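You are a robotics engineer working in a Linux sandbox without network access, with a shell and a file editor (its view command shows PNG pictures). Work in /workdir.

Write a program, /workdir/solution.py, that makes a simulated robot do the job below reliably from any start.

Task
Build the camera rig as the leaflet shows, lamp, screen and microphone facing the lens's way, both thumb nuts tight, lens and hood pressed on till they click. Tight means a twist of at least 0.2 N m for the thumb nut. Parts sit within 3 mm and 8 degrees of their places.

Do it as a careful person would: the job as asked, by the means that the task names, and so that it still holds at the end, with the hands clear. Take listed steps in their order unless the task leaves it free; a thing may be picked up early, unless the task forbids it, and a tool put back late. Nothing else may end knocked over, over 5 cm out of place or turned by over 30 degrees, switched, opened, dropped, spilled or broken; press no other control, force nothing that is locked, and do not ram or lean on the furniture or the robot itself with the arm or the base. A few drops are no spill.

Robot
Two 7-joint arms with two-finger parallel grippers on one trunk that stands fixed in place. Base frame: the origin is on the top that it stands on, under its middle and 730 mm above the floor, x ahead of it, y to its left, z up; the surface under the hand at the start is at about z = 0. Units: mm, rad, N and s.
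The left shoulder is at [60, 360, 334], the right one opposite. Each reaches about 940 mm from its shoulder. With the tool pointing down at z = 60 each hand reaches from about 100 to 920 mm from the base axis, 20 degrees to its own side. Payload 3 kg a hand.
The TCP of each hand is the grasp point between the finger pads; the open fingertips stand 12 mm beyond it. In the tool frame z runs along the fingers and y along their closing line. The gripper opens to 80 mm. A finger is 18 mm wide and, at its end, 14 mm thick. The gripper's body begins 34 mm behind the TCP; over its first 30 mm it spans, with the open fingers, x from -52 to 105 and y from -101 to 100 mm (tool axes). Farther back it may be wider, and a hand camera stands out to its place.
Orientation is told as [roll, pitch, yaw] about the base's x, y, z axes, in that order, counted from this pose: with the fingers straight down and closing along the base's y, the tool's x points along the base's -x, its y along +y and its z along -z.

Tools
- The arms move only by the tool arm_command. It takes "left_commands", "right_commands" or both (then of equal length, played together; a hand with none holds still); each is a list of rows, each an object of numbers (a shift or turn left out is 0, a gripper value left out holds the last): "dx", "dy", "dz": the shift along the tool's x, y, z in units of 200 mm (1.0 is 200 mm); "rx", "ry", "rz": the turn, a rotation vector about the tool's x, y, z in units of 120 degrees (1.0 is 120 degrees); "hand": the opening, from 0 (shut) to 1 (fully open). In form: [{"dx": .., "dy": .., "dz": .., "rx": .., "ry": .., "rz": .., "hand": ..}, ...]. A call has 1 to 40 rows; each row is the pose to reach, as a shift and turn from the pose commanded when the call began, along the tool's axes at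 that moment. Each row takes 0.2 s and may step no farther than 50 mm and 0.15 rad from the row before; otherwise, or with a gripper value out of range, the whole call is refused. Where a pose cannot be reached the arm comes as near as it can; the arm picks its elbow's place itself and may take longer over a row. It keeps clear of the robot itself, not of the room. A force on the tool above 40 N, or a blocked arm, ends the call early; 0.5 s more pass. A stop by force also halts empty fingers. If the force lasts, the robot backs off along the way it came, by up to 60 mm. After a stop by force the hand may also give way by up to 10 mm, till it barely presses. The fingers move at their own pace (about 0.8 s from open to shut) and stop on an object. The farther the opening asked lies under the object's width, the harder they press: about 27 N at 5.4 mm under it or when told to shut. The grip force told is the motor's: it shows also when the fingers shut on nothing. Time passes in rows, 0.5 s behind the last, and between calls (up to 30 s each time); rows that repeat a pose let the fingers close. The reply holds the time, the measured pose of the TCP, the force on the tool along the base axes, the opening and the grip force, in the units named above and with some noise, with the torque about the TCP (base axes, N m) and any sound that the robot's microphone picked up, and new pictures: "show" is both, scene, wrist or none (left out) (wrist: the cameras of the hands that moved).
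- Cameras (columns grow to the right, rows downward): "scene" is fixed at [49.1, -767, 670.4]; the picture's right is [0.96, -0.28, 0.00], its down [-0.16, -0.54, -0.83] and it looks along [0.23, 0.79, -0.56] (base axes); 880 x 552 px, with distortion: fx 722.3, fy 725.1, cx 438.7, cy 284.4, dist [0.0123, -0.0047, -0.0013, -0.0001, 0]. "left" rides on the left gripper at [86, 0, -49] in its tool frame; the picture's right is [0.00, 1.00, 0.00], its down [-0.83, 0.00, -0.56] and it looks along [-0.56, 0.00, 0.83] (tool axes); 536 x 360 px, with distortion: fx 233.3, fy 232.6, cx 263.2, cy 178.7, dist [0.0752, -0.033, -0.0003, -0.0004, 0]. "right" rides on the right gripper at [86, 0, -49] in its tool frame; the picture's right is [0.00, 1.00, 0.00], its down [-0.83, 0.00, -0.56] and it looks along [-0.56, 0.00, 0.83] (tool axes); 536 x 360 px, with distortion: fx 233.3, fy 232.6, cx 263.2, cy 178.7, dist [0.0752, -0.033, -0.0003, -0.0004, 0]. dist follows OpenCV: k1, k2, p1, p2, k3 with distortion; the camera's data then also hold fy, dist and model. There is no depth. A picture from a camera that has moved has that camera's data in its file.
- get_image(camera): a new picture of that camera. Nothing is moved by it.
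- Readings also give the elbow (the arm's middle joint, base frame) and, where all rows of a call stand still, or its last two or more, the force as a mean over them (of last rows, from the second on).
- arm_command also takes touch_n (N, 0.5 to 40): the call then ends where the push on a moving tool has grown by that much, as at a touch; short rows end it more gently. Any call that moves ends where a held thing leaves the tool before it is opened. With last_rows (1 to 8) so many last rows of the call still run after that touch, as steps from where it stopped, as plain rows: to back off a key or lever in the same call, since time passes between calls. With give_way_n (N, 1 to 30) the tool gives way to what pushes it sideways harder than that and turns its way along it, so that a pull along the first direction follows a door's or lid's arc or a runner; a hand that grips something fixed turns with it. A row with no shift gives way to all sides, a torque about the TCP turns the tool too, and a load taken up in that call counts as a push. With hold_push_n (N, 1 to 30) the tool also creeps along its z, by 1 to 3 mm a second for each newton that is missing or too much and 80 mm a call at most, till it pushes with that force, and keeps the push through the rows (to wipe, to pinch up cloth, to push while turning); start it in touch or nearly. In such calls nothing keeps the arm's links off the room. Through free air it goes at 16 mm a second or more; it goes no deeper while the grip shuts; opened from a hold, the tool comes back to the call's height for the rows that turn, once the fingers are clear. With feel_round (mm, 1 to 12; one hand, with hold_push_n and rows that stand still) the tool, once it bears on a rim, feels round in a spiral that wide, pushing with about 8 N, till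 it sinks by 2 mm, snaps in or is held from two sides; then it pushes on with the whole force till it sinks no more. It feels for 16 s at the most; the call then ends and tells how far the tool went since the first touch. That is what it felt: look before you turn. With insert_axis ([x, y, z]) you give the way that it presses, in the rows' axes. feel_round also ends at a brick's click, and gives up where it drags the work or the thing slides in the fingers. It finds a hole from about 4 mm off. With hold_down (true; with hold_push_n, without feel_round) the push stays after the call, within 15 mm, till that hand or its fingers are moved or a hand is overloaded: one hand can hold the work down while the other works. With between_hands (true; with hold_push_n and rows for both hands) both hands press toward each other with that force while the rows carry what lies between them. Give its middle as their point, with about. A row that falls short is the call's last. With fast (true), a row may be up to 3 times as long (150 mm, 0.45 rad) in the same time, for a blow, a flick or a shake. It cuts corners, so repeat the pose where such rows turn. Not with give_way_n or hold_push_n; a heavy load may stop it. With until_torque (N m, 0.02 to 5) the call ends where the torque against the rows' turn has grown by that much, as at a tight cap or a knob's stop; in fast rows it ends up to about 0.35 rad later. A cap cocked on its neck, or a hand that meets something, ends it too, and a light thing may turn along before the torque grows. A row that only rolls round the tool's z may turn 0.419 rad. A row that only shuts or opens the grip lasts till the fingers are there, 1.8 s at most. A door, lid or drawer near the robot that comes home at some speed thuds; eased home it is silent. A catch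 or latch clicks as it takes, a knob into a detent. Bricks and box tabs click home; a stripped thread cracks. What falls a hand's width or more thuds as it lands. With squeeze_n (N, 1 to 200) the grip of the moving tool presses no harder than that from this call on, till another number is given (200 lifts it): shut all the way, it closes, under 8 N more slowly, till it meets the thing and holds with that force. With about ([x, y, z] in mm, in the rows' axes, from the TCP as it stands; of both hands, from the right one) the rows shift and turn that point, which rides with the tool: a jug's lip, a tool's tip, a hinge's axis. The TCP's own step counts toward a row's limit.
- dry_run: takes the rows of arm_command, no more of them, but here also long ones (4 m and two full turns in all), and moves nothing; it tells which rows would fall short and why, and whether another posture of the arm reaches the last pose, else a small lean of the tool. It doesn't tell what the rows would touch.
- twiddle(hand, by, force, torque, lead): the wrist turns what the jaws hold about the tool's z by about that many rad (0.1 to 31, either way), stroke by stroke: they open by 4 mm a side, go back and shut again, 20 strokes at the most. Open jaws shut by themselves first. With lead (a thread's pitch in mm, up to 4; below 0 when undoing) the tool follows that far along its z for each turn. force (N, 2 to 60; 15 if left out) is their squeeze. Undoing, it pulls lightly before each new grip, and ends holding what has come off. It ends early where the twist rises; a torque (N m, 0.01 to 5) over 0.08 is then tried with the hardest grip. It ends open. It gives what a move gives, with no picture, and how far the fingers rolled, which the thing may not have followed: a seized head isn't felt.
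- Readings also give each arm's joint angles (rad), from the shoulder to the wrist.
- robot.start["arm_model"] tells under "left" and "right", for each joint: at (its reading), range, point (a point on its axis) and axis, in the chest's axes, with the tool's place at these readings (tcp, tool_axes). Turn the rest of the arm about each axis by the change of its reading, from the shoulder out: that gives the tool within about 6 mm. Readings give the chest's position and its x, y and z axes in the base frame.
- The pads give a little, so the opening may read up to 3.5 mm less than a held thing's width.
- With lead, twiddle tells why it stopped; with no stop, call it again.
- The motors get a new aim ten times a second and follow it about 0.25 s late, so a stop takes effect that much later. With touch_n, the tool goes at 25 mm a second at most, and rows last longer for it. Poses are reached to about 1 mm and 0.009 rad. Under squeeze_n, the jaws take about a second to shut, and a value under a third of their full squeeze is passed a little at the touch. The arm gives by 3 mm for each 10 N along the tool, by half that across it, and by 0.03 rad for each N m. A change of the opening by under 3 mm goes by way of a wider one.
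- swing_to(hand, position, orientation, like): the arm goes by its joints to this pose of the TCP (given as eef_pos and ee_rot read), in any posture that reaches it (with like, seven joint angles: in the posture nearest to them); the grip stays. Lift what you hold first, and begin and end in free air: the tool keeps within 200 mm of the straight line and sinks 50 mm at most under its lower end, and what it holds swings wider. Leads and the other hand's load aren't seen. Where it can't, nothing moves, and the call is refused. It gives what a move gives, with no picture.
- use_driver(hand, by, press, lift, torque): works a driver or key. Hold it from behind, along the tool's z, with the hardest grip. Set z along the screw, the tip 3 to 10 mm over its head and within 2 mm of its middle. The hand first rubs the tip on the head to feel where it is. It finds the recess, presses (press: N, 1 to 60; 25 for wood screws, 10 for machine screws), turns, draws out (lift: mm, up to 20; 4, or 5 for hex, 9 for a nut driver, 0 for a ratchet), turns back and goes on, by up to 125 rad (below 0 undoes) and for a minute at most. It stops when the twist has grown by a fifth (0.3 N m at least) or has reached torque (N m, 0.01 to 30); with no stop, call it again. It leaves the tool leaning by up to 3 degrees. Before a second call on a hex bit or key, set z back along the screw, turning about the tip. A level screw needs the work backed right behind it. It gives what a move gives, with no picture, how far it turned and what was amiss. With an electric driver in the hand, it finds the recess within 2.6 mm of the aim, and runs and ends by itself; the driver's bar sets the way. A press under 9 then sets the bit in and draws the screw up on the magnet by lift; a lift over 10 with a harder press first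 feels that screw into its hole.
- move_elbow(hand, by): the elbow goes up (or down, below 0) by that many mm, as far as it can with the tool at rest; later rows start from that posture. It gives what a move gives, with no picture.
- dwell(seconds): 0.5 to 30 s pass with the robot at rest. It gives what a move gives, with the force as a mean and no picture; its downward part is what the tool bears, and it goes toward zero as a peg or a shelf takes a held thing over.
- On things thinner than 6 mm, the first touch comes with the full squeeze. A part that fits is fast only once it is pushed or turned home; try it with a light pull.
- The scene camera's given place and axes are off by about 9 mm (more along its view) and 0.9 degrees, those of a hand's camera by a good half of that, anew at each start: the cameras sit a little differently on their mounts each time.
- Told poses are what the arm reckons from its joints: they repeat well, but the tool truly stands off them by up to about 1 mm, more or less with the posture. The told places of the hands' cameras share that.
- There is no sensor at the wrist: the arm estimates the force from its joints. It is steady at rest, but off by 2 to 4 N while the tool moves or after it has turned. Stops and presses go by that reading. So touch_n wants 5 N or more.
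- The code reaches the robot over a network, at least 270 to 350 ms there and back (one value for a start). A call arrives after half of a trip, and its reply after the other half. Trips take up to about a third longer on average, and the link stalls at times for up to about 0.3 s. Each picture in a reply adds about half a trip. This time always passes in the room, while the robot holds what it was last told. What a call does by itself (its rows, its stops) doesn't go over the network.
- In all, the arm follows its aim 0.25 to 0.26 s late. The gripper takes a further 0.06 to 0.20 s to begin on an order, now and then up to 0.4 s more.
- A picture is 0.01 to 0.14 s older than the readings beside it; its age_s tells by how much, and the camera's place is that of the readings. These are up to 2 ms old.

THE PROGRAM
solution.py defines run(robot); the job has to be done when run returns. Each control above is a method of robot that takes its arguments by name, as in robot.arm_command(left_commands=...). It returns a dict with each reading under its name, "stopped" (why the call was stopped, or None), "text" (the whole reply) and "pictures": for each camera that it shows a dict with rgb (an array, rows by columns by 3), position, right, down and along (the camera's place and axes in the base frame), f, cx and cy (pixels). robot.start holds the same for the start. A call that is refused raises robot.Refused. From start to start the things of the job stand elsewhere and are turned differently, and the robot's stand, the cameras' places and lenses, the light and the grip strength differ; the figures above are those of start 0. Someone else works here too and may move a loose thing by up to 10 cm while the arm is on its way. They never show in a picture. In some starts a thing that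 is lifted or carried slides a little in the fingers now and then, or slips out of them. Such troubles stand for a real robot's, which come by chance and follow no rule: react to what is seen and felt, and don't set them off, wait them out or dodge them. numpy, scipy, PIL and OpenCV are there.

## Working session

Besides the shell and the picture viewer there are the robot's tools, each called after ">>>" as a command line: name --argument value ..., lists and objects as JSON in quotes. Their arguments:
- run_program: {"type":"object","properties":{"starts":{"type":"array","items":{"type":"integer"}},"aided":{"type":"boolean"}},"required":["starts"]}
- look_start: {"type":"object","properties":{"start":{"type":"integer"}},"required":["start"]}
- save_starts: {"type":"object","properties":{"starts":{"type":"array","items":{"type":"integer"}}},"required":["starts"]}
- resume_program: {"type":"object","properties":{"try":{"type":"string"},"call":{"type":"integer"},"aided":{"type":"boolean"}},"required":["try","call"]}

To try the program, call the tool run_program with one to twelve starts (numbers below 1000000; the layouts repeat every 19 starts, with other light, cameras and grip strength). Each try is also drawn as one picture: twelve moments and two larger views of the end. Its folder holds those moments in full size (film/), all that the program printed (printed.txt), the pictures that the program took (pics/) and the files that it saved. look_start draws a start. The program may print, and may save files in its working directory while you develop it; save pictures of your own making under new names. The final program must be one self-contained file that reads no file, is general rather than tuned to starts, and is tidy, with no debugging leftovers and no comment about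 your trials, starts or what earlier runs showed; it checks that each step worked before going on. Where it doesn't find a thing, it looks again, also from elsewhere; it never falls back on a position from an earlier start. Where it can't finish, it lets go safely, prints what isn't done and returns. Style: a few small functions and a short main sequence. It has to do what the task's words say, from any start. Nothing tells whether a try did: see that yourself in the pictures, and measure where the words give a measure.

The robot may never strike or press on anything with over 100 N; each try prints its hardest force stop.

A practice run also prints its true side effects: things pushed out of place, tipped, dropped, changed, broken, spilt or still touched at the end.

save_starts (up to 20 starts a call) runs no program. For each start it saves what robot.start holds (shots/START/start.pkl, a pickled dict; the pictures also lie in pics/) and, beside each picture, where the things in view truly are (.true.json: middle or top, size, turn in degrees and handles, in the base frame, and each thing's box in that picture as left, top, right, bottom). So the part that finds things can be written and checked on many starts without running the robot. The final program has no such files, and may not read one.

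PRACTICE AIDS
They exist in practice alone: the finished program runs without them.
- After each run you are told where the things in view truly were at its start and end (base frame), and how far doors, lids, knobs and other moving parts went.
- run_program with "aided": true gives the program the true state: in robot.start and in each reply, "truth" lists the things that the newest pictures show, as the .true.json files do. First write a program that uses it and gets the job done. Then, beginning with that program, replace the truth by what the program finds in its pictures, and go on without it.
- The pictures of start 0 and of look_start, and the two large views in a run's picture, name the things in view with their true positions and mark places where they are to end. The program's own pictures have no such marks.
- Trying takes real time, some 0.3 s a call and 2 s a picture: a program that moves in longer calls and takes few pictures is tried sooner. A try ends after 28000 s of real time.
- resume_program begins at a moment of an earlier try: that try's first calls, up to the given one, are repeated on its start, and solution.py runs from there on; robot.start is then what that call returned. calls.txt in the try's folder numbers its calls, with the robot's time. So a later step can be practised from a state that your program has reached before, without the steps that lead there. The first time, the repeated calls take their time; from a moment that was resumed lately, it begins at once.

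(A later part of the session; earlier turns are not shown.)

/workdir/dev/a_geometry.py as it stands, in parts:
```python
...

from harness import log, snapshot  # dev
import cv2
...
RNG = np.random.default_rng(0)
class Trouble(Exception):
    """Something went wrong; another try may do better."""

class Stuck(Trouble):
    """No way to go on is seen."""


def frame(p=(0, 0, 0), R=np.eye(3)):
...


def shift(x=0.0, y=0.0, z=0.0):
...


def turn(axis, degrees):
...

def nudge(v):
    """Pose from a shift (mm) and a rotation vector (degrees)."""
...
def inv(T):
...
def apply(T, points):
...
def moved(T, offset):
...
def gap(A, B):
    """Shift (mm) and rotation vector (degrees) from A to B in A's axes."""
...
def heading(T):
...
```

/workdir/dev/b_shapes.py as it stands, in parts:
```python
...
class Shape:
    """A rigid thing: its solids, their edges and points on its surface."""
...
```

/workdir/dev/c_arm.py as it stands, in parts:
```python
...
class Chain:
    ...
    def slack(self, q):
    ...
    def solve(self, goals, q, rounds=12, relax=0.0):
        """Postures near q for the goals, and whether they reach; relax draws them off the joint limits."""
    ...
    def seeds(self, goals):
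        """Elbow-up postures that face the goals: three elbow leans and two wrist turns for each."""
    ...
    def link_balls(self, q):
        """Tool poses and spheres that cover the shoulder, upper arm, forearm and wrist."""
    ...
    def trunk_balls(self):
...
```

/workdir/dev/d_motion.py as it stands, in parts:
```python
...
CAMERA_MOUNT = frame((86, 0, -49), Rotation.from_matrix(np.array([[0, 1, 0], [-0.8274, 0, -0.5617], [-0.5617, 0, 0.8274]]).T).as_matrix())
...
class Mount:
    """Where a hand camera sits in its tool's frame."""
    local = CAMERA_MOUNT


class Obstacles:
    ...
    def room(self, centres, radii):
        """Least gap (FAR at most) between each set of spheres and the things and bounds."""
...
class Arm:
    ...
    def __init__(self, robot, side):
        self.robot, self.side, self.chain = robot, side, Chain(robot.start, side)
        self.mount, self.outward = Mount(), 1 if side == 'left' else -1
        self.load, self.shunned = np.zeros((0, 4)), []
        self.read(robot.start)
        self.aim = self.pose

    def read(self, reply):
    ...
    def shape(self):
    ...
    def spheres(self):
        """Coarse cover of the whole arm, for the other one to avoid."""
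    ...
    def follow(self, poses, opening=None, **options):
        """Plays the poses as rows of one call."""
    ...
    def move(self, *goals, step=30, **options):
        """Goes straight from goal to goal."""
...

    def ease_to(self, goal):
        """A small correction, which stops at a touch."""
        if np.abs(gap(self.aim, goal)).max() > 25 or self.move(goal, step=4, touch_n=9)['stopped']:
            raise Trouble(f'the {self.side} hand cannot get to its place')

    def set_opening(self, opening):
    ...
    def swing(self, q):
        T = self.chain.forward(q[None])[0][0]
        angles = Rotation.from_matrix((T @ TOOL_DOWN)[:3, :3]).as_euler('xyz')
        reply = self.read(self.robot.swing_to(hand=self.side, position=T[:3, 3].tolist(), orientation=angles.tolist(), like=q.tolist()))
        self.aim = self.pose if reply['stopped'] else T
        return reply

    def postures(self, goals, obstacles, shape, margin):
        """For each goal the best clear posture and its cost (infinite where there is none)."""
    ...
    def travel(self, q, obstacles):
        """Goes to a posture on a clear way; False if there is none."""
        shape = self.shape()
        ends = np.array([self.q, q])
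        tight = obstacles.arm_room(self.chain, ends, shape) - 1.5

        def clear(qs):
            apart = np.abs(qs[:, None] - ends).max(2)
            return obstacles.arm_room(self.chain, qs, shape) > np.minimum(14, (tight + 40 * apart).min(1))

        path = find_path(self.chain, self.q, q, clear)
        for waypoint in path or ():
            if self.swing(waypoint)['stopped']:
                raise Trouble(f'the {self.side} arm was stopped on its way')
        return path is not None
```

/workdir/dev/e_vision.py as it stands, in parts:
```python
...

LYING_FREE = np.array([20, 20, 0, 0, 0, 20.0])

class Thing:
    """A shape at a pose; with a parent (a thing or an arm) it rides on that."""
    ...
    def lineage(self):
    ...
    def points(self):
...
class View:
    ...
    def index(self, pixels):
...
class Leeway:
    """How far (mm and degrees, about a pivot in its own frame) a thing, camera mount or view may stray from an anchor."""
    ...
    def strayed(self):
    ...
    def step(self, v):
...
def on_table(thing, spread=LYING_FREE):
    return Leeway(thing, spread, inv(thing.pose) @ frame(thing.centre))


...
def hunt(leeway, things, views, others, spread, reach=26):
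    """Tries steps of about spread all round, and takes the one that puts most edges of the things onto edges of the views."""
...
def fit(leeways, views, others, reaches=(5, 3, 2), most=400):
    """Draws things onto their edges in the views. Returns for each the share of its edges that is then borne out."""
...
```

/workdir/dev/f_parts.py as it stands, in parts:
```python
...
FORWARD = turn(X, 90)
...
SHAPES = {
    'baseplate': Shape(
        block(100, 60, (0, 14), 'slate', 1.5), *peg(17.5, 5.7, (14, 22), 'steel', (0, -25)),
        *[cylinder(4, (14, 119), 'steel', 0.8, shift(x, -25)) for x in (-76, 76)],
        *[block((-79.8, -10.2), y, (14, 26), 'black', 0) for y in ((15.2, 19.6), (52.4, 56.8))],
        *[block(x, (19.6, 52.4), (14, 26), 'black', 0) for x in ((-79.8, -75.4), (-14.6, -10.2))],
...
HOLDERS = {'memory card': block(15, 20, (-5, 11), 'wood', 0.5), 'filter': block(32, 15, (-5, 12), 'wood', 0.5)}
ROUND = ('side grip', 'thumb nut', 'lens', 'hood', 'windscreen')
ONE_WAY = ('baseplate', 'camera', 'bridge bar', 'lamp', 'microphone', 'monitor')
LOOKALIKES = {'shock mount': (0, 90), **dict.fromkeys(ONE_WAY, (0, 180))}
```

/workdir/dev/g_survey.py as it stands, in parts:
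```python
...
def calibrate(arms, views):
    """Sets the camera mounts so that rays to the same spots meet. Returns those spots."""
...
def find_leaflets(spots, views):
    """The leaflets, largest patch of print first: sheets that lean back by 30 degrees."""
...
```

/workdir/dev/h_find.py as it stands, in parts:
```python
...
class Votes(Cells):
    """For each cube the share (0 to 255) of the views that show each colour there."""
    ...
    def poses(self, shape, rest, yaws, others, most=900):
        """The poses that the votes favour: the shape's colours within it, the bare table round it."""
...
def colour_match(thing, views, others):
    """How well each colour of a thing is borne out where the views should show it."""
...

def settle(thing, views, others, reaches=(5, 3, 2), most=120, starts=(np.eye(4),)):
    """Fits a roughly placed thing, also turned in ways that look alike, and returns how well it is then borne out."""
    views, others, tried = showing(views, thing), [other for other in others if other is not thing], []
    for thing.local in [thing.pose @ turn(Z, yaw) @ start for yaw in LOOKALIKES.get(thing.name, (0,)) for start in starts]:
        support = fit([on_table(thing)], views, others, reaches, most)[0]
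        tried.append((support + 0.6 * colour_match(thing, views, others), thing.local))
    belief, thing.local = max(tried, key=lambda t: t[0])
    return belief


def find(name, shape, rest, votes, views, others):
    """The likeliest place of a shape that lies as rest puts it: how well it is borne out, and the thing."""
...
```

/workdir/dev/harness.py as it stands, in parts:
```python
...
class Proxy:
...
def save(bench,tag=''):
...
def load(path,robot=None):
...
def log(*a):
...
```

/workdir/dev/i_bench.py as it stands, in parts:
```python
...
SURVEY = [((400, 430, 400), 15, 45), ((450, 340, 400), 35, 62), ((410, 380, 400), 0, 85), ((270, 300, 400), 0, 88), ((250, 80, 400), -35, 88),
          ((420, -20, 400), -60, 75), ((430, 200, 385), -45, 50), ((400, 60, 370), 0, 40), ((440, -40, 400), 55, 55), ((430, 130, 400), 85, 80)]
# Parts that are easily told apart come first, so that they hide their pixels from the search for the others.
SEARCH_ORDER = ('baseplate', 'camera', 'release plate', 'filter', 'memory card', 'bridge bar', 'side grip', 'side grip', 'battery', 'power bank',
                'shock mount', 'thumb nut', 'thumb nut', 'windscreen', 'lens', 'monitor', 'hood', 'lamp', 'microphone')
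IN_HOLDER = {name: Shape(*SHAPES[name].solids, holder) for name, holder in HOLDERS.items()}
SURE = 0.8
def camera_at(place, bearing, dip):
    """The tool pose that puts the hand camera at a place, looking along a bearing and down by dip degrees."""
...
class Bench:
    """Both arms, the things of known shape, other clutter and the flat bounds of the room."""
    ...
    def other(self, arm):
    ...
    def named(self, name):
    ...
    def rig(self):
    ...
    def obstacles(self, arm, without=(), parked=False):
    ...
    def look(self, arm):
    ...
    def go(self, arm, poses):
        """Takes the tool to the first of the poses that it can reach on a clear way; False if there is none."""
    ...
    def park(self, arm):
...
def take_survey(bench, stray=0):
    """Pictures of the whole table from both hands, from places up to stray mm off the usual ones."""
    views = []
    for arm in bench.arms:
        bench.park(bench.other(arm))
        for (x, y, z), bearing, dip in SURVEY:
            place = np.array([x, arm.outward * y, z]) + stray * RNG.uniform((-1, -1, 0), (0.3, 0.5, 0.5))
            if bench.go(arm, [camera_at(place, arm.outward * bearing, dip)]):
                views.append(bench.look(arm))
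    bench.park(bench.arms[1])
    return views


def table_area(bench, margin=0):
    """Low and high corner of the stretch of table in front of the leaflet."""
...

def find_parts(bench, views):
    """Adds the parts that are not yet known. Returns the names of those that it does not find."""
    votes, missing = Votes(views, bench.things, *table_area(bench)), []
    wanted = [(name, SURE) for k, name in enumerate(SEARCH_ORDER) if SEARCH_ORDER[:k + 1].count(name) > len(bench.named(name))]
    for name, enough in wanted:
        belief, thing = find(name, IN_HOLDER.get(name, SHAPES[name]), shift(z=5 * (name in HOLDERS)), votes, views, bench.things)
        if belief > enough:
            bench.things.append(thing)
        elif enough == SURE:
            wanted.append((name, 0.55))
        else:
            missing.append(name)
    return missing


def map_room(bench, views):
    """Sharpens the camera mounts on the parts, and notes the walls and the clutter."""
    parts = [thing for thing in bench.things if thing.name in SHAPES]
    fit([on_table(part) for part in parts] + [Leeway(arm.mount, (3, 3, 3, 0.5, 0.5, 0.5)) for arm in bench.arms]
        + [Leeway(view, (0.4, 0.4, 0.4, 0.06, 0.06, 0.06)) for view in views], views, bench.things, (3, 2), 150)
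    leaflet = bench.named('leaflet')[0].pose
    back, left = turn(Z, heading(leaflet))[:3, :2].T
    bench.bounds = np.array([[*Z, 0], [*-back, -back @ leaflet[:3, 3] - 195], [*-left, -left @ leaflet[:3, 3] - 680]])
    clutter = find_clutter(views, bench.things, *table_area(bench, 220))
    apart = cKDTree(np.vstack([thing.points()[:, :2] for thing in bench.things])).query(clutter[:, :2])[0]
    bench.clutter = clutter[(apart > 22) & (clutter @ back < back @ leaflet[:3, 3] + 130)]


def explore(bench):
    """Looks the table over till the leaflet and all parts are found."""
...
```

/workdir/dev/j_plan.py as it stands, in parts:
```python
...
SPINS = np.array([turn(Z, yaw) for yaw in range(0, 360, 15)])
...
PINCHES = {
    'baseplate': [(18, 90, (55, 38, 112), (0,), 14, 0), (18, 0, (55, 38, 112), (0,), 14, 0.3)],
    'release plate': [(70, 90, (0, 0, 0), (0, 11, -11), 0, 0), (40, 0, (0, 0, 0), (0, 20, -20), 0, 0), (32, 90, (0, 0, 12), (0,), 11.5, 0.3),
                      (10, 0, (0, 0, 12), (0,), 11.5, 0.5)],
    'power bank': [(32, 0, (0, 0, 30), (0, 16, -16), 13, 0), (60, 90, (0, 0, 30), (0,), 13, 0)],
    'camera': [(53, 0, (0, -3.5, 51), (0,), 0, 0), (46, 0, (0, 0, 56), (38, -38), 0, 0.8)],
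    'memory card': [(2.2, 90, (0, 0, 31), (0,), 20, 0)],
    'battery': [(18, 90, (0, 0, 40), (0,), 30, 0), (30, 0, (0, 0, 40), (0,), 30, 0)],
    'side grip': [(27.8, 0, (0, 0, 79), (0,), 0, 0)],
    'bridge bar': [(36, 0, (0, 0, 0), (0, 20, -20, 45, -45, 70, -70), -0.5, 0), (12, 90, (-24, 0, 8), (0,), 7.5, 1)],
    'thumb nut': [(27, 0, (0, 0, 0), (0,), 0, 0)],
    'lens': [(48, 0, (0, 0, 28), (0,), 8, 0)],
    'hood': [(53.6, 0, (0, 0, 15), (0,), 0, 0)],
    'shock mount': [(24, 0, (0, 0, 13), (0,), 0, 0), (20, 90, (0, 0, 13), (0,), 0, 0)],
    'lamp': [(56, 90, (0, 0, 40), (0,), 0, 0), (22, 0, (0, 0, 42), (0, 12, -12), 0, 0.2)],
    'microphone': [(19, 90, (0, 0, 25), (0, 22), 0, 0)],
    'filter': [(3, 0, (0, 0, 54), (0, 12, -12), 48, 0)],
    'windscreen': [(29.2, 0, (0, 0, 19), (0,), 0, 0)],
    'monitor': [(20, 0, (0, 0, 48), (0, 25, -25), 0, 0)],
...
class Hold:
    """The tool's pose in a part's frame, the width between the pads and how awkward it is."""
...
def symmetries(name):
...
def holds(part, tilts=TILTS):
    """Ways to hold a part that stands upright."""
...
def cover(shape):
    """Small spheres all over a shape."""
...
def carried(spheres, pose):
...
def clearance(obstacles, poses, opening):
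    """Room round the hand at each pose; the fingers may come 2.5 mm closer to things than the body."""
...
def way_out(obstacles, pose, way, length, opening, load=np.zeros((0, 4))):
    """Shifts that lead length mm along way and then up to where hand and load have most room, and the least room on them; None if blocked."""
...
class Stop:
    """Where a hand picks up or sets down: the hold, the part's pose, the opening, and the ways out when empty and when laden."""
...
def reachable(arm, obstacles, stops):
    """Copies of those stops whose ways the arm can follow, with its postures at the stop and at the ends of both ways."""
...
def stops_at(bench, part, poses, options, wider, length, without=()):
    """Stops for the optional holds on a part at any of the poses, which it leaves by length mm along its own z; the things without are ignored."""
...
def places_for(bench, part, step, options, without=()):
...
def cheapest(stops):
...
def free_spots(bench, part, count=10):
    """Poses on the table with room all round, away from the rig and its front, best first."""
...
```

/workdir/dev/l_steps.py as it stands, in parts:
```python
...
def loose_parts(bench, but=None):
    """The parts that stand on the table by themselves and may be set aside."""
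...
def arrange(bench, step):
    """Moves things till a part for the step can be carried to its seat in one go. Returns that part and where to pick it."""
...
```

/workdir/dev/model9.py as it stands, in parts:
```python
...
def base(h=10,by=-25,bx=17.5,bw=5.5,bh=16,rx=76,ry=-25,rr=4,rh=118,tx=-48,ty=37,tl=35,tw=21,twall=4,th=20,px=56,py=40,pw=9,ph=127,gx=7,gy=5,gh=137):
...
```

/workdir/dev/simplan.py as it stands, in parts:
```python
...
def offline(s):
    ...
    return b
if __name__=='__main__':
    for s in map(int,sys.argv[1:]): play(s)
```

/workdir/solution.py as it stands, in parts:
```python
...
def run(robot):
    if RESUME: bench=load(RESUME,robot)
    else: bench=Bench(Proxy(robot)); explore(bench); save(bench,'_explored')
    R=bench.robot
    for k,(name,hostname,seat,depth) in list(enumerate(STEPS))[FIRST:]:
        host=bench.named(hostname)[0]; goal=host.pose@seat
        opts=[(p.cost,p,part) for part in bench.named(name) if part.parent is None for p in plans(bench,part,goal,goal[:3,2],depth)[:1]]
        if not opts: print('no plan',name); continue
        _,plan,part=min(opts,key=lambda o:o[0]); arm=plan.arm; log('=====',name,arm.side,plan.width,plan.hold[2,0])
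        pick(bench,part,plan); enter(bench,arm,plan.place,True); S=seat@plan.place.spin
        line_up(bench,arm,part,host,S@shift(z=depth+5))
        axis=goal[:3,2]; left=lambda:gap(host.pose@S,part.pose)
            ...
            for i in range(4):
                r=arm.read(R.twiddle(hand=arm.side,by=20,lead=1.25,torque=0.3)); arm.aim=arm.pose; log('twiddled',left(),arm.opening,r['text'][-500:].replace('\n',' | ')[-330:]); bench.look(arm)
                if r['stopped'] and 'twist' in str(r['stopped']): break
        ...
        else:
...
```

```bash
cd /workdir/dev; cat > k_hands.py <<'E'
from j_plan import *
# ---------------------------------------------------------------- the leaflet's steps


class Step:
    """A part, what it goes on, its pose there, and how far it slides on along its own -z."""

    def __init__(self, name, host, seat, depth):
        self.name, self.host, self.seat, self.depth = name, host, seat, depth

    def goal(self, bench):
        return bench.named(self.host)[0].pose @ self.seat


STEPS = [
    Step('release plate', 'baseplate', shift(0, -25, 14), 8),
    Step('power bank', 'baseplate', shift(-45, 36, 14), 12),
    Step('camera', 'release plate', shift(z=12), 9),
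    Step('memory card', 'camera', shift(40, 0, 44.3), 20),
    Step('battery', 'camera', shift(-40, 0, 34.3), 30),
    Step('side grip', 'baseplate', shift(-76, -25, 14), 105),
    Step('side grip', 'baseplate', shift(76, -25, 14), 105),
    Step('bridge bar', 'baseplate', shift(0, -25, 105), 14),
    Step('thumb nut', 'baseplate', shift(-76, -25, 113), 6),
    Step('thumb nut', 'baseplate', shift(76, -25, 113), 6),
    Step('lens', 'camera', shift(0, -23, 33.2) @ FORWARD, 7),
    Step('hood', 'lens', shift(z=44), 8),
    Step('shock mount', 'bridge bar', shift(34, 0, 8), 12),
    Step('lamp', 'bridge bar', shift(-24, 0, 8), 12),
    Step('microphone', 'shock mount', shift(z=22), 12),
    Step('filter', 'lamp', shift(0, -13.3, 4), 36),
    Step('windscreen', 'microphone', shift(0, -13, 25.5) @ FORWARD, 30),
    Step('monitor', 'baseplate', shift(55, 38, 125), 12),
]
TIGHT_SPOTS = ('release plate', 'lens', 'hood', 'windscreen')
CLICKING = ('lens', 'hood')
ON_STUDS = ('shock mount', 'lamp', 'microphone', 'monitor')

# ---------------------------------------------------------------- picking up and putting on


class Lost(Trouble):
    """A thing is not where it was thought to be."""

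    def __init__(self, thing):
        super().__init__(f'the {thing.name} is not where it was')
        self.thing = thing


def enter(bench, stop, laden):
    """Brings the hand to the outer end of its way in to a stop. The stop is shunned till the visit has worked."""
    arm = stop.arm
    bench.park(bench.other(arm))
    arm.shunned.append(stop.pose)
    if not arm.travel(stop.postures[1 + laden], bench.obstacles(arm)):
        raise Trouble(f'the {arm.side} arm finds no clear way')
    arm.way_back = [moved(stop.pose, offset) for offset in (stop.laden if laden else stop.empty)]


def leave(arm, way):
    arm.shunned.pop()
    arm.way_back = [moved(arm.aim, offset) for offset in way]
    arm.back_out()


def check_grip(arm):
    if not -4.5 < arm.opening - arm.hold.width < 2.5 or arm.opening < 0.3 * arm.hold.width:
        raise Lost(arm.held)


def confirm(bench, part, view):
    """Fits a standing part to a close view; if it fits badly, tries farther off."""
    start, tried = part.local, []
    for spread, reach in ((2.5, 16), (10, 50), (10, 50)):
        part.local = start
        hunt(on_table(part), [part], [view], bench.things, np.array([1, 1, 0, 0, 0, 1.5 * (part.name not in ROUND)]) * spread, reach)
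        tried.append((settle(part, [view], bench.things, (4, 2, 2), 400, (0,)) - 0.1 * bool(tried), part.local))
        if tried[0][0] > 0.75:
            break
    belief, part.local = max(tried, key=lambda t: t[0])
    log('close-up', part.name, [round(t[0].item(), 2) for t in tried], gap(start, part.local)[[0, 1, 5]])  # dev
    if belief < 0.45:
        part.local = start
        raise Lost(part)


def pick(bench, part, stop):
    arm, before = stop.arm, part.pose
    log('===== pick', part.name, arm.side, f'w{stop.hold.width} tilt {np.degrees(np.arcsin(stop.hold.pose[2, 0])):.0f} cost {stop.cost:.1f}')  # dev
    arm.set_opening(stop.opening)
    enter(bench, stop, False)
    arm.reach(arm.way_back[0])
    confirm(bench, part, bench.look(arm))
    if np.abs(gap(before, part.pose)).max() > 6:
        arm.shunned.pop()
        raise Trouble(f'the {part.name} has moved')
    pose = part.pose @ inv(before) @ stop.pose
    arm.reach(moved(pose, 0.6 * stop.empty[0]), pose, step=5, touch_n=9)
    arm.set_opening(0)
    log('opening', arm.opening, stop.hold.width)  # dev
    if part.shape is IN_HOLDER.get(part.name):
        bench.things.append(Thing('holder', Shape(HOLDERS[part.name]), part.pose))
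    part.shape, part.parent = SHAPES[part.name], arm
    part.local = nudge(gap(arm.pose, pose) * [1, 0, 1, 0, 1, 0]) @ inv(stop.hold.pose)
    arm.held, arm.hold, arm.load = part, stop.hold, stop.load
    check_grip(arm)
    leave(arm, stop.laden)
    check_grip(arm)


def in_hand(part, spread=(1, 0.15, 0.8, 0.4, 1, 0.4)):
    return Leeway(part, spread, inv(part.local))


def gauge_grip(bench, arm, view):
    """Fits the held part to a view; if it has slid in the fingers, notes the new hold."""
    part, start, tried = arm.held, arm.held.local, []
    for spread, reach in ((1.5, 16), (6, 40), (12, 60)):
        part.local = start
        hunt(in_hand(part), [part], [view], bench.things, spread * np.array([1, 0.1, 1, 0, 1.4, 0]), reach)
        tried.append((fit([in_hand(part)], [view], bench.things, (4, 2))[0] - 0.12 * bool(tried), part.local))
        if tried[0][0] > 0.55:
            break
    part.local = max(tried, key=lambda t: t[0])[1]
    slid = gap(inv(part.local), arm.hold.pose)
    log('grip', [round(t[0].item(), 2) for t in tried], slid)  # dev
    if np.abs(slid).max() > 3.5:
        arm.hold, arm.load = Hold(inv(part.local), arm.hold.width), carried(cover(part.shape), part.local)
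        raise Slid(f'the {part.name} has slid in the fingers')


def play_of(part):
    """How a fitted part may sit on its host."""
    yaw = 0 if part.name in ROUND else 2 if part.name in ON_STUDS else 0.6
    return Leeway(part, (0.25, 0.25, 0.1, 0.15, 0.15, yaw), anchor=part.seat)


def gauge_rig(bench, view, first=True, extra=()):
    """Fits the rig to a close view, together with the extra leeways."""
    base, *fitted = sorted(bench.rig(), key=lambda thing: len(thing.lineage()))
    stand = Leeway(base, (3, 3, 0.6, 0.1, 0.1, 1), anchor=shift(*base.pose[:2, 3]) @ turn(Z, heading(base.pose)))
    if first:
        hunt(stand, bench.rig(), [view], bench.things, (3, 3, 0.5, 0, 0, 0.8))
    mount = Leeway(view.mount, (0.8, 0.8, 0.8, 0.15, 0.15, 0.15), anchor=view.mount.seat)
    support = fit([stand, *extra, *map(play_of, fitted), mount], [view], bench.things, (4, 2, 2))
    log('rig', support.round(2), 'base', stand.strayed().round(1), 'mount', mount.strayed().round(1), *[e.strayed().round(1) for e in extra])  # dev
    return support


def line_up(bench, arm, host, hover):
    """Brings the held part from the end of its way in to a pose on its host, as the hand camera sees both."""
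    part, view = arm.held, bench.look(arm)
    gauge_grip(bench, arm, view)
    grip = in_hand(part)
    gauge_rig(bench, view, True, [grip])
    if np.abs(gap(arm.aim, arm.way_back[0])).max() > 1:
        arm.reach(arm.way_back[0])
    for _ in range(3):
        arm.ease_to(host.pose @ hover @ inv(part.local))
        gauge_rig(bench, bench.look(arm), False, [grip])
        off = gap(host.pose @ hover, part.pose)
        log('off', off.round(1))  # dev
        if np.abs(off).max() < 1.5:
            break
    arm.ease_to(host.pose @ hover @ inv(part.local))


def insert(arm, step, goal):
    """Slides the held part home, feeling for the opening if it bears on the rim. True if it is home."""
    axis, replies = goal[:3, 2], []

    def to_go():
        return gap(goal, arm.held.pose)[2]

    def push(till, stride, force):
        replies.append(arm.move(moved(arm.aim, -axis * (to_go() - till)), step=stride, touch_n=force))
        log('push', f'{till:.0f}', gap(goal, arm.held.pose).round(1), 'TOUCH' * bool(replies[-1]['stopped']), replies[-1].get('heard') or '')  # dev
        return replies[-1]['stopped']

    if push(step.depth - 4, 1, 6) and to_go() > step.depth - 2.5:
        replies.append(arm.follow([arm.aim] * 2, hold_push_n=10, feel_round=3, insert_axis=(-axis @ arm.aim[:3, :3]).tolist()))
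        log('felt', gap(goal, arm.held.pose).round(1), replies[-1]['stopped'], replies[-1].get('heard') or '')  # dev
        if to_go() > step.depth - 2:
            return False
    if to_go() > 6:
        push(3, 3, 8)
    push(-7, 1, 18 if step.name in CLICKING else 12)
    clicked = any('snap' in str(reply.get('heard')) for reply in replies)
    return clicked or (to_go() < 2.2 and step.name not in CLICKING)


def screw_on(arm, step, goal):
    """Sets the held nut on its rod and turns it till it is tight. True if it is then down on the bar."""
    arm.move(moved(arm.aim, -12 * Z), step=1, touch_n=6)
    log('on rod', gap(goal, arm.held.pose).round(1))  # dev
    for _ in range(5):
        reply = arm.twiddle(by=20, lead=1.25, torque=0.33)
        log('twiddled', gap(goal, arm.held.pose).round(1), reply['fingers rolled'], reply['stopped'])  # dev
        if 'torque asked for' in str(reply['stopped']):
            return gap(goal, arm.held.pose)[2] < 2.2
    return False


def let_go(arm, stop):
    arm.held, arm.load = None, arm.load[:0]
    arm.set_opening(max(stop.opening, arm.opening))
    leave(arm, stop.empty)


def put_on(bench, arm, step):
    """Takes the held part to the rig and fits it."""
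    part, host = arm.held, bench.named(step.host)[0]
    stop = cheapest(places_for(bench, part, step, [arm.hold]))
    if stop is None:
        raise Trouble(f'the {part.name} cannot be put on as it is held')
    seat = inv(host.pose) @ stop.part_pose
    enter(bench, stop, True)
    for _ in range(3):
        check_grip(arm)
        line_up(bench, arm, host, seat @ shift(z=step.depth + 4))
        save(bench, '_hover')  # dev
        if (screw_on if part.name == 'thumb nut' else insert)(arm, step, host.pose @ seat):
            break
        check_grip(arm)
        arm.reach(arm.way_back[0], step=5)
    else:
        raise Trouble(f'the {part.name} does not go on')
    part.parent, part.local, part.seat = host, step.seat, step.seat
    let_go(arm, stop)
    check_seated(bench, part, step, bench.look(arm))


def check_seated(bench, part, step, view):
    gauge_rig(bench, view)
    loose = Leeway(part, (1.5, 1.5, 5, 2, 2, 3 * (part.name not in ROUND)), anchor=step.seat)
    hunt(loose, [part], [view], bench.things, (1, 1, 4, 0, 0, 2 * (part.name not in ROUND)))
    support = fit([loose], [view], bench.things, (3, 2))[0]
    log('seated', part.name, support, colour_match(part, [view], bench.things), loose.strayed().round(1))  # dev
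    part.local = step.seat @ turn(Z, np.clip(loose.strayed()[5], -5, 5))
    gauge_rig(bench, view, False)


def put_down(bench, arm, targets):
    """Stands the held part on the table, at the first of the targets (sets of poses) where it can."""
    part = arm.held
    stop = next(filter(None, (cheapest(stops_at(bench, part, poses, [arm.hold], 14, 24)) for poses in targets)), None)
    if stop is None:
        raise Stuck(f'there is no room to put the {part.name} down')
    enter(bench, stop, True)
    check_grip(arm)
    gauge_grip(bench, arm, bench.look(arm))
    pose = stop.part_pose @ inv(part.local)
    arm.reach(arm.way_back[0])
    arm.reach(moved(pose, 6 * Z), step=5, touch_n=9)
    arm.move(moved(pose, -5 * Z), step=1, touch_n=6)
    log('put down', gap(stop.part_pose, part.pose).round(1))  # dev
    part.parent, part.local = None, shift(*part.pose[:2, 3]) @ turn(Z, heading(part.pose))
    let_go(arm, stop)
    confirm(bench, part, bench.look(arm))
E
cat > m_main.py <<'E'
from l_steps import *
# ---------------------------------------------------------------- the job


def look_again(bench, thing):
    """Finds a thing that is no longer where it was: first round that place, then all over the table."""
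    place = thing.centre
    bench.things.remove(thing)
    for stray in (None, 0, 70):
        views = look_round(bench, place) if stray is None else take_survey(bench, stray)
        area = (place[:2] - 170, place[:2] + 170) if stray is None else table_area(bench)
        belief, found = find_part(thing.name, Votes(views, bench.things, *area), views, bench.things)
        log('look again', thing.name, belief, found and found.pose[:3, 3])  # dev
        if belief > 0.7:
            return bench.things.append(found)
    raise Stuck(f'the {thing.name} is nowhere to be seen')


def recover(bench, trouble):
    """Gets the hands out of where they are, and finds what was lost."""
    for arm in bench.arms:
        if arm.held and isinstance(trouble, Lost) and trouble.thing is arm.held:
            arm.held.parent, arm.held.local = None, arm.held.pose
            arm.held, arm.load = None, arm.load[:0]
            arm.set_opening(min(80, arm.hold.width + 14))
        arm.back_out()
    if isinstance(trouble, Lost):
        look_again(bench, trouble.thing)


def persist(bench, task, *arguments):
    """Does a task, starting it afresh after any trouble."""
    trouble = None
    for _ in range(8):
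        try:
            if trouble:
                recover(bench, trouble)
            return task(bench, *arguments)
        except Stuck:
            raise
        except Trouble as new:
            trouble = new
            print(f'{trouble}; trying again')
            log('!!!!!', trouble)  # dev
    raise Stuck(str(trouble))


def carry_out(bench, step):
    for arm in bench.arms:
        if arm.held and arm.held.name == step.name and places_for(bench, arm.held, step, [arm.hold]):
            return put_on(bench, arm, step)
        if arm.held:
            put_down(bench, arm, (spot @ SPINS[::2] for spot in free_spots(bench, arm.held)))
    part, stop = arrange(bench, step)
    pick(bench, part, stop)
    put_on(bench, stop.arm, step)


def run(robot):
    bench, to_do = Bench(robot), list(STEPS)
    bench, to_do = begin(bench, to_do)  # dev
    try:
        if not bench.things:  # dev
            explore(bench)
            save(bench, '_explored')  # dev
        if len(to_do) == len(STEPS):  # dev
            persist(bench, make_room)
        while to_do:
            bench.done = len(STEPS) - len(to_do); save(bench, f'_{bench.done}')  # dev
            persist(bench, carry_out, to_do[0])
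            to_do.pop(0)
    except Trouble as trouble:
        print(f'Stopped, because {trouble}. Not fitted: {", ".join(step.name for step in to_do)}.')
    for arm in bench.arms:
        bench.park(arm)
    save(bench, '_end')  # dev
E
python3 - <<'E'
def sub(f,a,b,n=1):
    s=open(f).read(); assert a in s,(f,a); open(f,'w').write(s.replace(a,b))
sub('a_geometry.py','import log, snapshot','import log, snapshot, save, begin')
sub('a_geometry.py','''class Stuck(Trouble):''','''class Slid(Trouble):
    """A held part has slid in the fingers."""


class Stuck(Trouble):''')
sub('d_motion.py',"    local = CAMERA_MOUNT\n","    local = seat = CAMERA_MOUNT\n")
sub('d_motion.py',"        self.load, self.shunned = np.zeros((0, 4)), []\n","        self.held, self.hold, self.load = None, None, np.zeros((0, 4))\n        self.way_back, self.shunned = [], []\n")
sub('d_motion.py','''    def ease_to(self, goal):
        """A small correction, which stops at a touch."""
        if np.abs(gap(self.aim, goal)).max() > 25 or self.move(goal, step=4, touch_n=9)['stopped']:
            raise Trouble(f'the {self.side} hand cannot get to its place')
''','''    def reach(self, *goals, **options):
        """A move that has to get there."""
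        if self.move(*goals, **options)['stopped'] or np.abs(gap(self.pose, goals[-1])).max() > 4:
            raise Trouble(f'the {self.side} hand cannot get to its place')

    def ease_to(self, goal):
        """A small correction, which stops at a touch."""
        if np.abs(gap(self.aim, goal)).max() > 30:
            raise Trouble(f'the {self.side} hand is far from its place')
        self.reach(goal, step=4, touch_n=9)

    def back_out(self):
        way, self.way_back = self.way_back, []
        if way:
            self.move(*way, step=20)

    def twiddle(self, **options):
        reply = self.read(self.robot.twiddle(hand=self.side, **options))
        self.aim = self.pose
        return reply
''')
sub('d_motion.py','''        reply = self.read(self.robot.swing_to(hand=self.side, position=T[:3, 3].tolist(), orientation=angles.tolist(), like=q.tolist()))
        self.aim = self.pose if reply['stopped'] else T
        return reply
''','''        try:
            stopped = self.read(self.robot.swing_to(hand=self.side, position=T[:3, 3].tolist(), orientation=angles.tolist(), like=q.tolist()))['stopped']
        except self.robot.Refused as refusal:
            stopped = refusal
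        self.aim = self.pose if stopped else T
        if stopped:
            raise Trouble(f'the {self.side} arm does not get through: {stopped}')
''')
sub('d_motion.py','''            if self.swing(waypoint)['stopped']:
                raise Trouble(f'the {self.side} arm was stopped on its way')
''','''            self.swing(waypoint)
''')
sub('e_vision.py','''    return Leeway(thing, spread, inv(thing.pose) @ frame(thing.centre))''','''    spins = thing.name in ROUND and abs(thing.pose[2, 2]) > 0.99
    return Leeway(thing, np.multiply(spread, [1, 1, 1, 1, 1, not spins]), inv(thing.pose) @ frame(thing.centre))''')
sub('f_parts.py',"ROUND = ('side grip', 'thumb nut', 'lens', 'hood', 'windscreen')\n","")
sub('e_vision.py',"LYING_FREE =","ROUND = ('side grip', 'thumb nut', 'lens', 'hood', 'windscreen')\nLYING_FREE =")
sub('h_find.py',"most=120, starts=(np.eye(4),)):","most=120, yaws=None):")
sub('h_find.py',"[thing.pose @ turn(Z, yaw) @ start for yaw in LOOKALIKES.get(thing.name, (0,)) for start in starts]","[thing.pose @ turn(Z, yaw) for yaw in yaws or LOOKALIKES.get(thing.name, (0,))]")
s=open('i_bench.py').read()
s=s.replace('''# Parts that are easily''','''NEXT_DOOR = [((440, -560, 400), 0, 45), ((470, -330, 400), -15, 52)]
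# Parts that are easily''')
s=s.replace('''        for (x, y, z), bearing, dip in SURVEY:
            place = np.array([x, arm.outward * y, z]) + stray * RNG.uniform((-1, -1, 0), (0.3, 0.5, 0.5))
            if bench.go(arm, [camera_at(place, arm.outward * bearing, dip)]):
''','''        mirrored = [((x, arm.outward * y, z), arm.outward * bearing, dip) for (x, y, z), bearing, dip in SURVEY]
        for place, bearing, dip in NEXT_DOOR * (arm.side == 'right') + mirrored:
            if bench.go(arm, [camera_at(place + stray * RNG.uniform((-1, -0.5, 0), (0.3, 0.5, 0.5)), bearing, dip)]):
''')
a=s.index('def find_parts'); b=s.index('def map_room')
s=s[:a]+'''def look_round(bench, point):
    """Pictures of a place on the table from several sides."""
    arm, views = bench.arms[int(point[1] < 0) if point[0] > 300 else int(point[1] > 0)], []
    bench.park(bench.other(arm))
    facing = np.degrees(np.arctan2(*(point - arm.chain.points[0])[1::-1]))
    for bearing, dip in ((-75, 55), (0, 50), (0, 85), (75, 55)):
        sight = (turn(Z, facing + bearing) @ turn(Y, dip))[:3, 0]
        if bench.go(arm, [camera_at(point * [1, 1, 0] - distance * sight, facing + bearing, dip) for distance in (270, 330, 400, 470)]):
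            views.append(bench.look(arm))
    return views


def find_part(name, votes, views, others):
    return find(name, IN_HOLDER.get(name, SHAPES[name]), shift(z=5 * (name in HOLDERS)), votes, views, others)


def find_parts(bench, views, enough):
    """Adds the parts that are not yet known. Returns the others: their names and the likeliest things."""
    votes, doubtful = Votes(views, bench.things, *table_area(bench)), []
    wanted = [(name, SURE) for k, name in enumerate(SEARCH_ORDER) if SEARCH_ORDER[:k + 1].count(name) > len(bench.named(name))]
    for k, (name, least) in enumerate(wanted):
        belief, thing = find_part(name, votes, views, bench.things)
        log('found', name, float(belief)) if belief < 0.85 else None  # dev
        if belief > least:
            bench.things.append(thing)
        elif [name for name, _ in wanted[:k + 1]].count(name) <= SEARCH_ORDER.count(name):
            wanted.append((name, enough))
        else:
            doubtful.append((name, thing))
    return doubtful


'''+s[b:]
s=s.replace("    leaflet = bench.named('leaflet')[0].pose\n    back","    for arm in bench.arms:\n        arm.mount.seat = arm.mount.local\n    leaflet = bench.named('leaflet')[0].pose\n    back")
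a=s.index('    views = []\n    for stray in (0, 70, 100)')
s=s[:a]+'''    views, doubtful = [], []
    for k, enough in enumerate((SURE, 0.75, 0.7, 0.62, 0.55)):
        places = [thing.centre for _, thing in doubtful if thing]
        views += sum((look_round(bench, place) for place in places), []) if places and k != 3 else take_survey(bench, 25 * k)
        if not bench.things:
            bench.things = find_leaflets(calibrate(bench.arms, views), views)
        doubtful = find_parts(bench, views, enough) if bench.things else [('leaflet', None)]
        if not doubtful:
            return map_room(bench, views)
    raise Stuck('these are nowhere to be seen: ' + ', '.join(name for name, _ in doubtful))
'''
open('i_bench.py','w').write(s)
open('harness.py','a').write('''
RESUME=[None]
def begin(bench,to_do):
    robot=bench.robot
    if RESUME[0]:
        bench=load(RESUME[0],robot); return bench,to_do[getattr(bench,'done',0):]
    bench.robot=Proxy(robot)
    for a in bench.arms: a.robot=bench.robot
    return bench,to_do
''')
E
cat > exp1.py <<'E'
import sys; sys.path.insert(0,'/workdir/dev')
from harness import *
from m_main import *
RESUME[0]=None
E
cp exp1.py ../solution.py; cat /tmp/sp1.txt /tmp/sp2.txt
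```

```text
0 [448.  57.] -94 60s [baseplate:rw18t-0 ->[448.  57.]] [lamp:lw56t12 ->[620. 422.]] (21s) **power bank: no hand gets at the power bank or its place**
1 [419. -71.] -88 83s [microphone:rw19t24 ->[260. 301.]] (27s) [lamp:lw22t36 ->[280. 141.]]
2 [410. -50.] -90 81s [battery:rw30t-0 ->[300. 320.]] **ROOM no hand gets at the microphone or its place** (17s) **microphone: no hand gets at the microphone or its place** **windscreen: no hand gets at the windscreen or its place** **monitor: no hand gets at the monitor or its place**
3 [430.  13.] -86 94s (21s) [release plate:rw32t-0 ->[259. 250.]] [shock mount:rw24t48 ->[279. 210.]]
10 [430. -76.] -104 45s (11s) **thumb nut: no hand gets at the thumb nut or its place** microph:lw19t-24/1.6 **windscreen: no hand gets at the windscreen or its place**
11 [361. -84.] -77 75s (12s) [release plate:lw10t36 ->[317. 293.]] [side grip:rw28t36 ->[317. 293.]] [lamp:lw56t24 ->[298. 133.]] hood:lw54t48/1.7 **microphone: no hand gets at the microphone or its place**
12 [416.  59.] -103 91s (20s) [release plate:rw32t24 ->[ 601. -312.]] **windscreen: no hand gets at the windscreen or its place**
13 [425. -95.] -88 102s (26s) [side grip:lw28t-0 ->[559. 321.]] thumb n:lw27t-0/1.9 [thumb nut:lw27t24 ->[ 360. -319.]]
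```

```bash
cd /workdir/dev; cat > /tmp/why.py <<'E'
import sys; sys.path.insert(0,'/workdir/dev')
from simplan import *
import j_plan
def why(b,part,poses,wider,length,without):
    ob=b.obstacles(b.arms[0],[part,*without],parked=True); sp=cover(SHAPES[part.name]); n=[0,0]; stops=[]
    for hold in holds(part):
        op=min(80,hold.width+wider); load=carried(sp,inv(hold.pose))
        for P in poses[clearance(ob,poses@hold.pose,op)>.2]:
            n[0]+=1; pose=P@hold.pose
            e=way_out(ob,pose,-pose[:3,2],56,op) or way_out(ob,pose,Z,56,op); l=e and way_out(ob,pose,P[:3,2],length,op,load)
            if l: stops.append(Stop(hold,P,op,load,e,l))
    print('   fits',n[0],'ways',len(stops),end=' ')
    for arm in b.arms if stops else ():
        o=b.obstacles(arm,[part,*without],parked=True); G=np.array([s.pose for s in stops]); seeds=arm.chain.seeds(G)
        q,ok=arm.chain.solve(np.repeat(G,6,0),seeds.reshape(-1,7),18,.5); ok&=arm.chain.slack(q)>.1; q=q[ok]
        print('|',arm.side,'ik',ok.sum(),end=' ')
        if not len(q): continue
        T,links=arm.chain.link_balls(q); shape=HAND_BALLS[::6]; hand=apply(T,shape[:,:3]); coarse=np.concatenate([links,np.c_[hand,np.tile(shape[:,3:],(len(q),1,1))][:,::5]],1)
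        g=[o.room(hand,shape[:,3]),o.room(links[:,3:,:3],links[0,3:,3])-12]
        for own,oth in ((coarse[:,3:],o.spheres[None]),(coarse[:,12:],arm.chain.trunk_balls()[None]),(coarse[:,12:],links[:,:4])):
            g.append((np.linalg.norm(own[:,:,None,:3]-oth[:,None,:,:3],axis=-1)-own[:,:,None,3]-oth[:,None,:,3]).min((1,2))-10)
        g=np.array(g).T; k=g.min(1).argmax(); print('best gaps(hand,links,other,trunk,self)',g[k].round(),'n ok',(g.min(1)>-8).sum(),'final',len(list(reachable(arm,o,stops))),end=' ')
    print()
if __name__=='__main__':
  for arg in sys.argv[1:]:
    s,name=arg.split(':'); b=offline(int(s))
    for step in STEPS:
        parts=[p for p in b.named(step.name) if p.parent is None]
        if step.name.startswith(name):
            for part in parts:
                print(s,step.name,part.pose[:2,3].round(),round(heading(part.pose))); why(b,part,part.pose@symmetries(part.name),14,24,loose_parts(b))
            print('  place'); why(b,part,step.goal(b)@symmetries(part.name),7,step.depth+14,loose_parts(b))
        part=parts[0]; part.parent,part.local,part.shape=b.named(step.host)[0],step.seat,SHAPES[part.name]
E
python3 /tmp/why.py 10:thumb 10:wind 0:power 2:monitor 2:micro 2:wind 11:micro 12:wind; cat /tmp/sp1.txt /tmp/sp2.txt | cut -c1-400 | grep -vE "^(0|1|2|3|10|11|12|13) "
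```

```text
10 thumb nut [ 452. -448.] 1
   fits 1 ways 0 
10 thumb nut [ 158. -107.] 0
   fits 161 ways 161 | left ik 625 best gaps(hand,links,other,trunk,self) [ 30.  18.  32. 196. 184.] n ok 409 final 116 | right ik 387 best gaps(hand,links,other,trunk,self) [ 30.  18. 225.  27.  37.] n ok 347 final 66 
  place
   fits 245 ways 245 | left ik 839 best gaps(hand,links,other,trunk,self) [ 30.  18. 386. 152. 149.] n ok 795 final 219 | right ik 845 best gaps(hand,links,other,trunk,self) [ 30.  18. 198. 383. 338.] n ok 794 final 221 
10 thumb nut [ 158. -107.] 0
   fits 161 ways 161 | left ik 625 best gaps(hand,links,other,trunk,self) [ 30.  18.  32. 196. 184.] n ok 409 final 116 | right ik 387 best gaps(hand,links,other,trunk,self) [ 30.  18. 225.  27.  37.] n ok 347 final 66 
  place
   fits 228 ways 228 | left ik 815 best gaps(hand,links,other,trunk,self) [ 20.  18. 113. 221. 200.] n ok 765 final 192 | right ik 684 best gaps(hand,links,other,trunk,self) [ 20.  18. 230.  73.  78.] n ok 647 final 189 
10 windscreen [ 588. -433.] 12
   fits 4 ways 0 
  place
   fits 134 ways 133 | left ik 372 best gaps(hand,links,other,trunk,self) [ 21.  18.  28. 318. 294.] n ok 325 final 77 | right ik 334 best gaps(hand,links,other,trunk,self) [ 28.  18. 308.  70.  61.] n ok 290 final 80 
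0 power bank [144. -99.] -18
   fits 61 ways 61 | left ik 222 best gaps(hand,links,other,trunk,self) [ 30.  18.  62. 228. 219.] n ok 133 final 46 | right ik 132 best gaps(hand,links,other,trunk,self) [ 30.  18. 245.  33.  43.] n ok 102 final 19 
  place
   fits 9 ways 9 | left ik 47 best gaps(hand,links,other,trunk,self) [ 19.  18. 244. 157. 159.] n ok 44 final 9 | right ik 45 best gaps(hand,links,other,trunk,self) [ 19.  18. 228. 248. 232.] n ok 45 final 9 
2 monitor [140. 245.] -141
   fits 43 ways 43 | left ik 5 best gaps(hand,links,other,trunk,self) [ 30.   7. 256. -25.  39.] n ok 0 final 0 | right ik 132 best gaps(hand,links,other,trunk,self) [ 30.   5.  -3. 221. 214.] n ok 2 final 0 
  place
   fits 48 ways 48 | left ik 233 best gaps(hand,links,other,trunk,self) [ 27.  18. 230. 214. 195.] n ok 224 final 44 | right ik 193 best gaps(hand,links,other,trunk,self) [ 27.  18. 269. 247. 188.] n ok 186 final 42 
2 microphone [ 501. -176.] 0
   fits 0 ways 0 
  place
   fits 26 ways 26 | left ik 80 best gaps(hand,links,other,trunk,self) [ 28.  18. 166. 200. 182.] n ok 80 final 26 | right ik 78 best gaps(hand,links,other,trunk,self) [ 28.  18. 301.  86.  58.] n ok 78 final 26 
2 windscreen [ 637. -413.] 23
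   fits 0 ways 0 
  place
   fits 134 ways 133 | left ik 395 best gaps(hand,links,other,trunk,self) [ 21.  18.  23. 355. 324.] n ok 344 final 69 | right ik 291 best gaps(hand,links,other,trunk,self) [ 25.  18. 340.  37.  63.] n ok 237 final 58 
11 microphone [ 225. -369.] -103
   fits 6 ways 6 | left ik 20 best gaps(hand,links,other,trunk,self) [  6.  18. -37. 392. 352.] n ok 0 final 0 | right ik 0 
  place
   fits 26 ways 26 | left ik 84 best gaps(hand,links,other,trunk,self) [ 28.  18.  98. 235. 211.] n ok 78 final 24 | right ik 72 best gaps(hand,links,other,trunk,self) [ 28.  18. 336.  37.  22.] n ok 66 final 20 
12 windscreen [ 693. -256.] 17
   fits 0 ways 0 
  place
   fits 134 ways 133 | left ik 328 best gaps(hand,links,other,trunk,self) [ 21.  18.  91. 213. 208.] n ok 280 final 92 | right ik 402 best gaps(hand,links,other,trunk,self) [ 28.  18. 219. 141. 119.] n ok 349 final 97 
4 [393. -33.] -92 88s **ROOM no hand gets at the shock mount or its place** (19s) thumb n:lw27t-0/1.7 **shock mount: no hand gets at the shock mount or its place**
```

```bash
pkill -f simplan.py; cd /workdir; python3 -c "
import solution; print('ok')"
```

```text
ok
```

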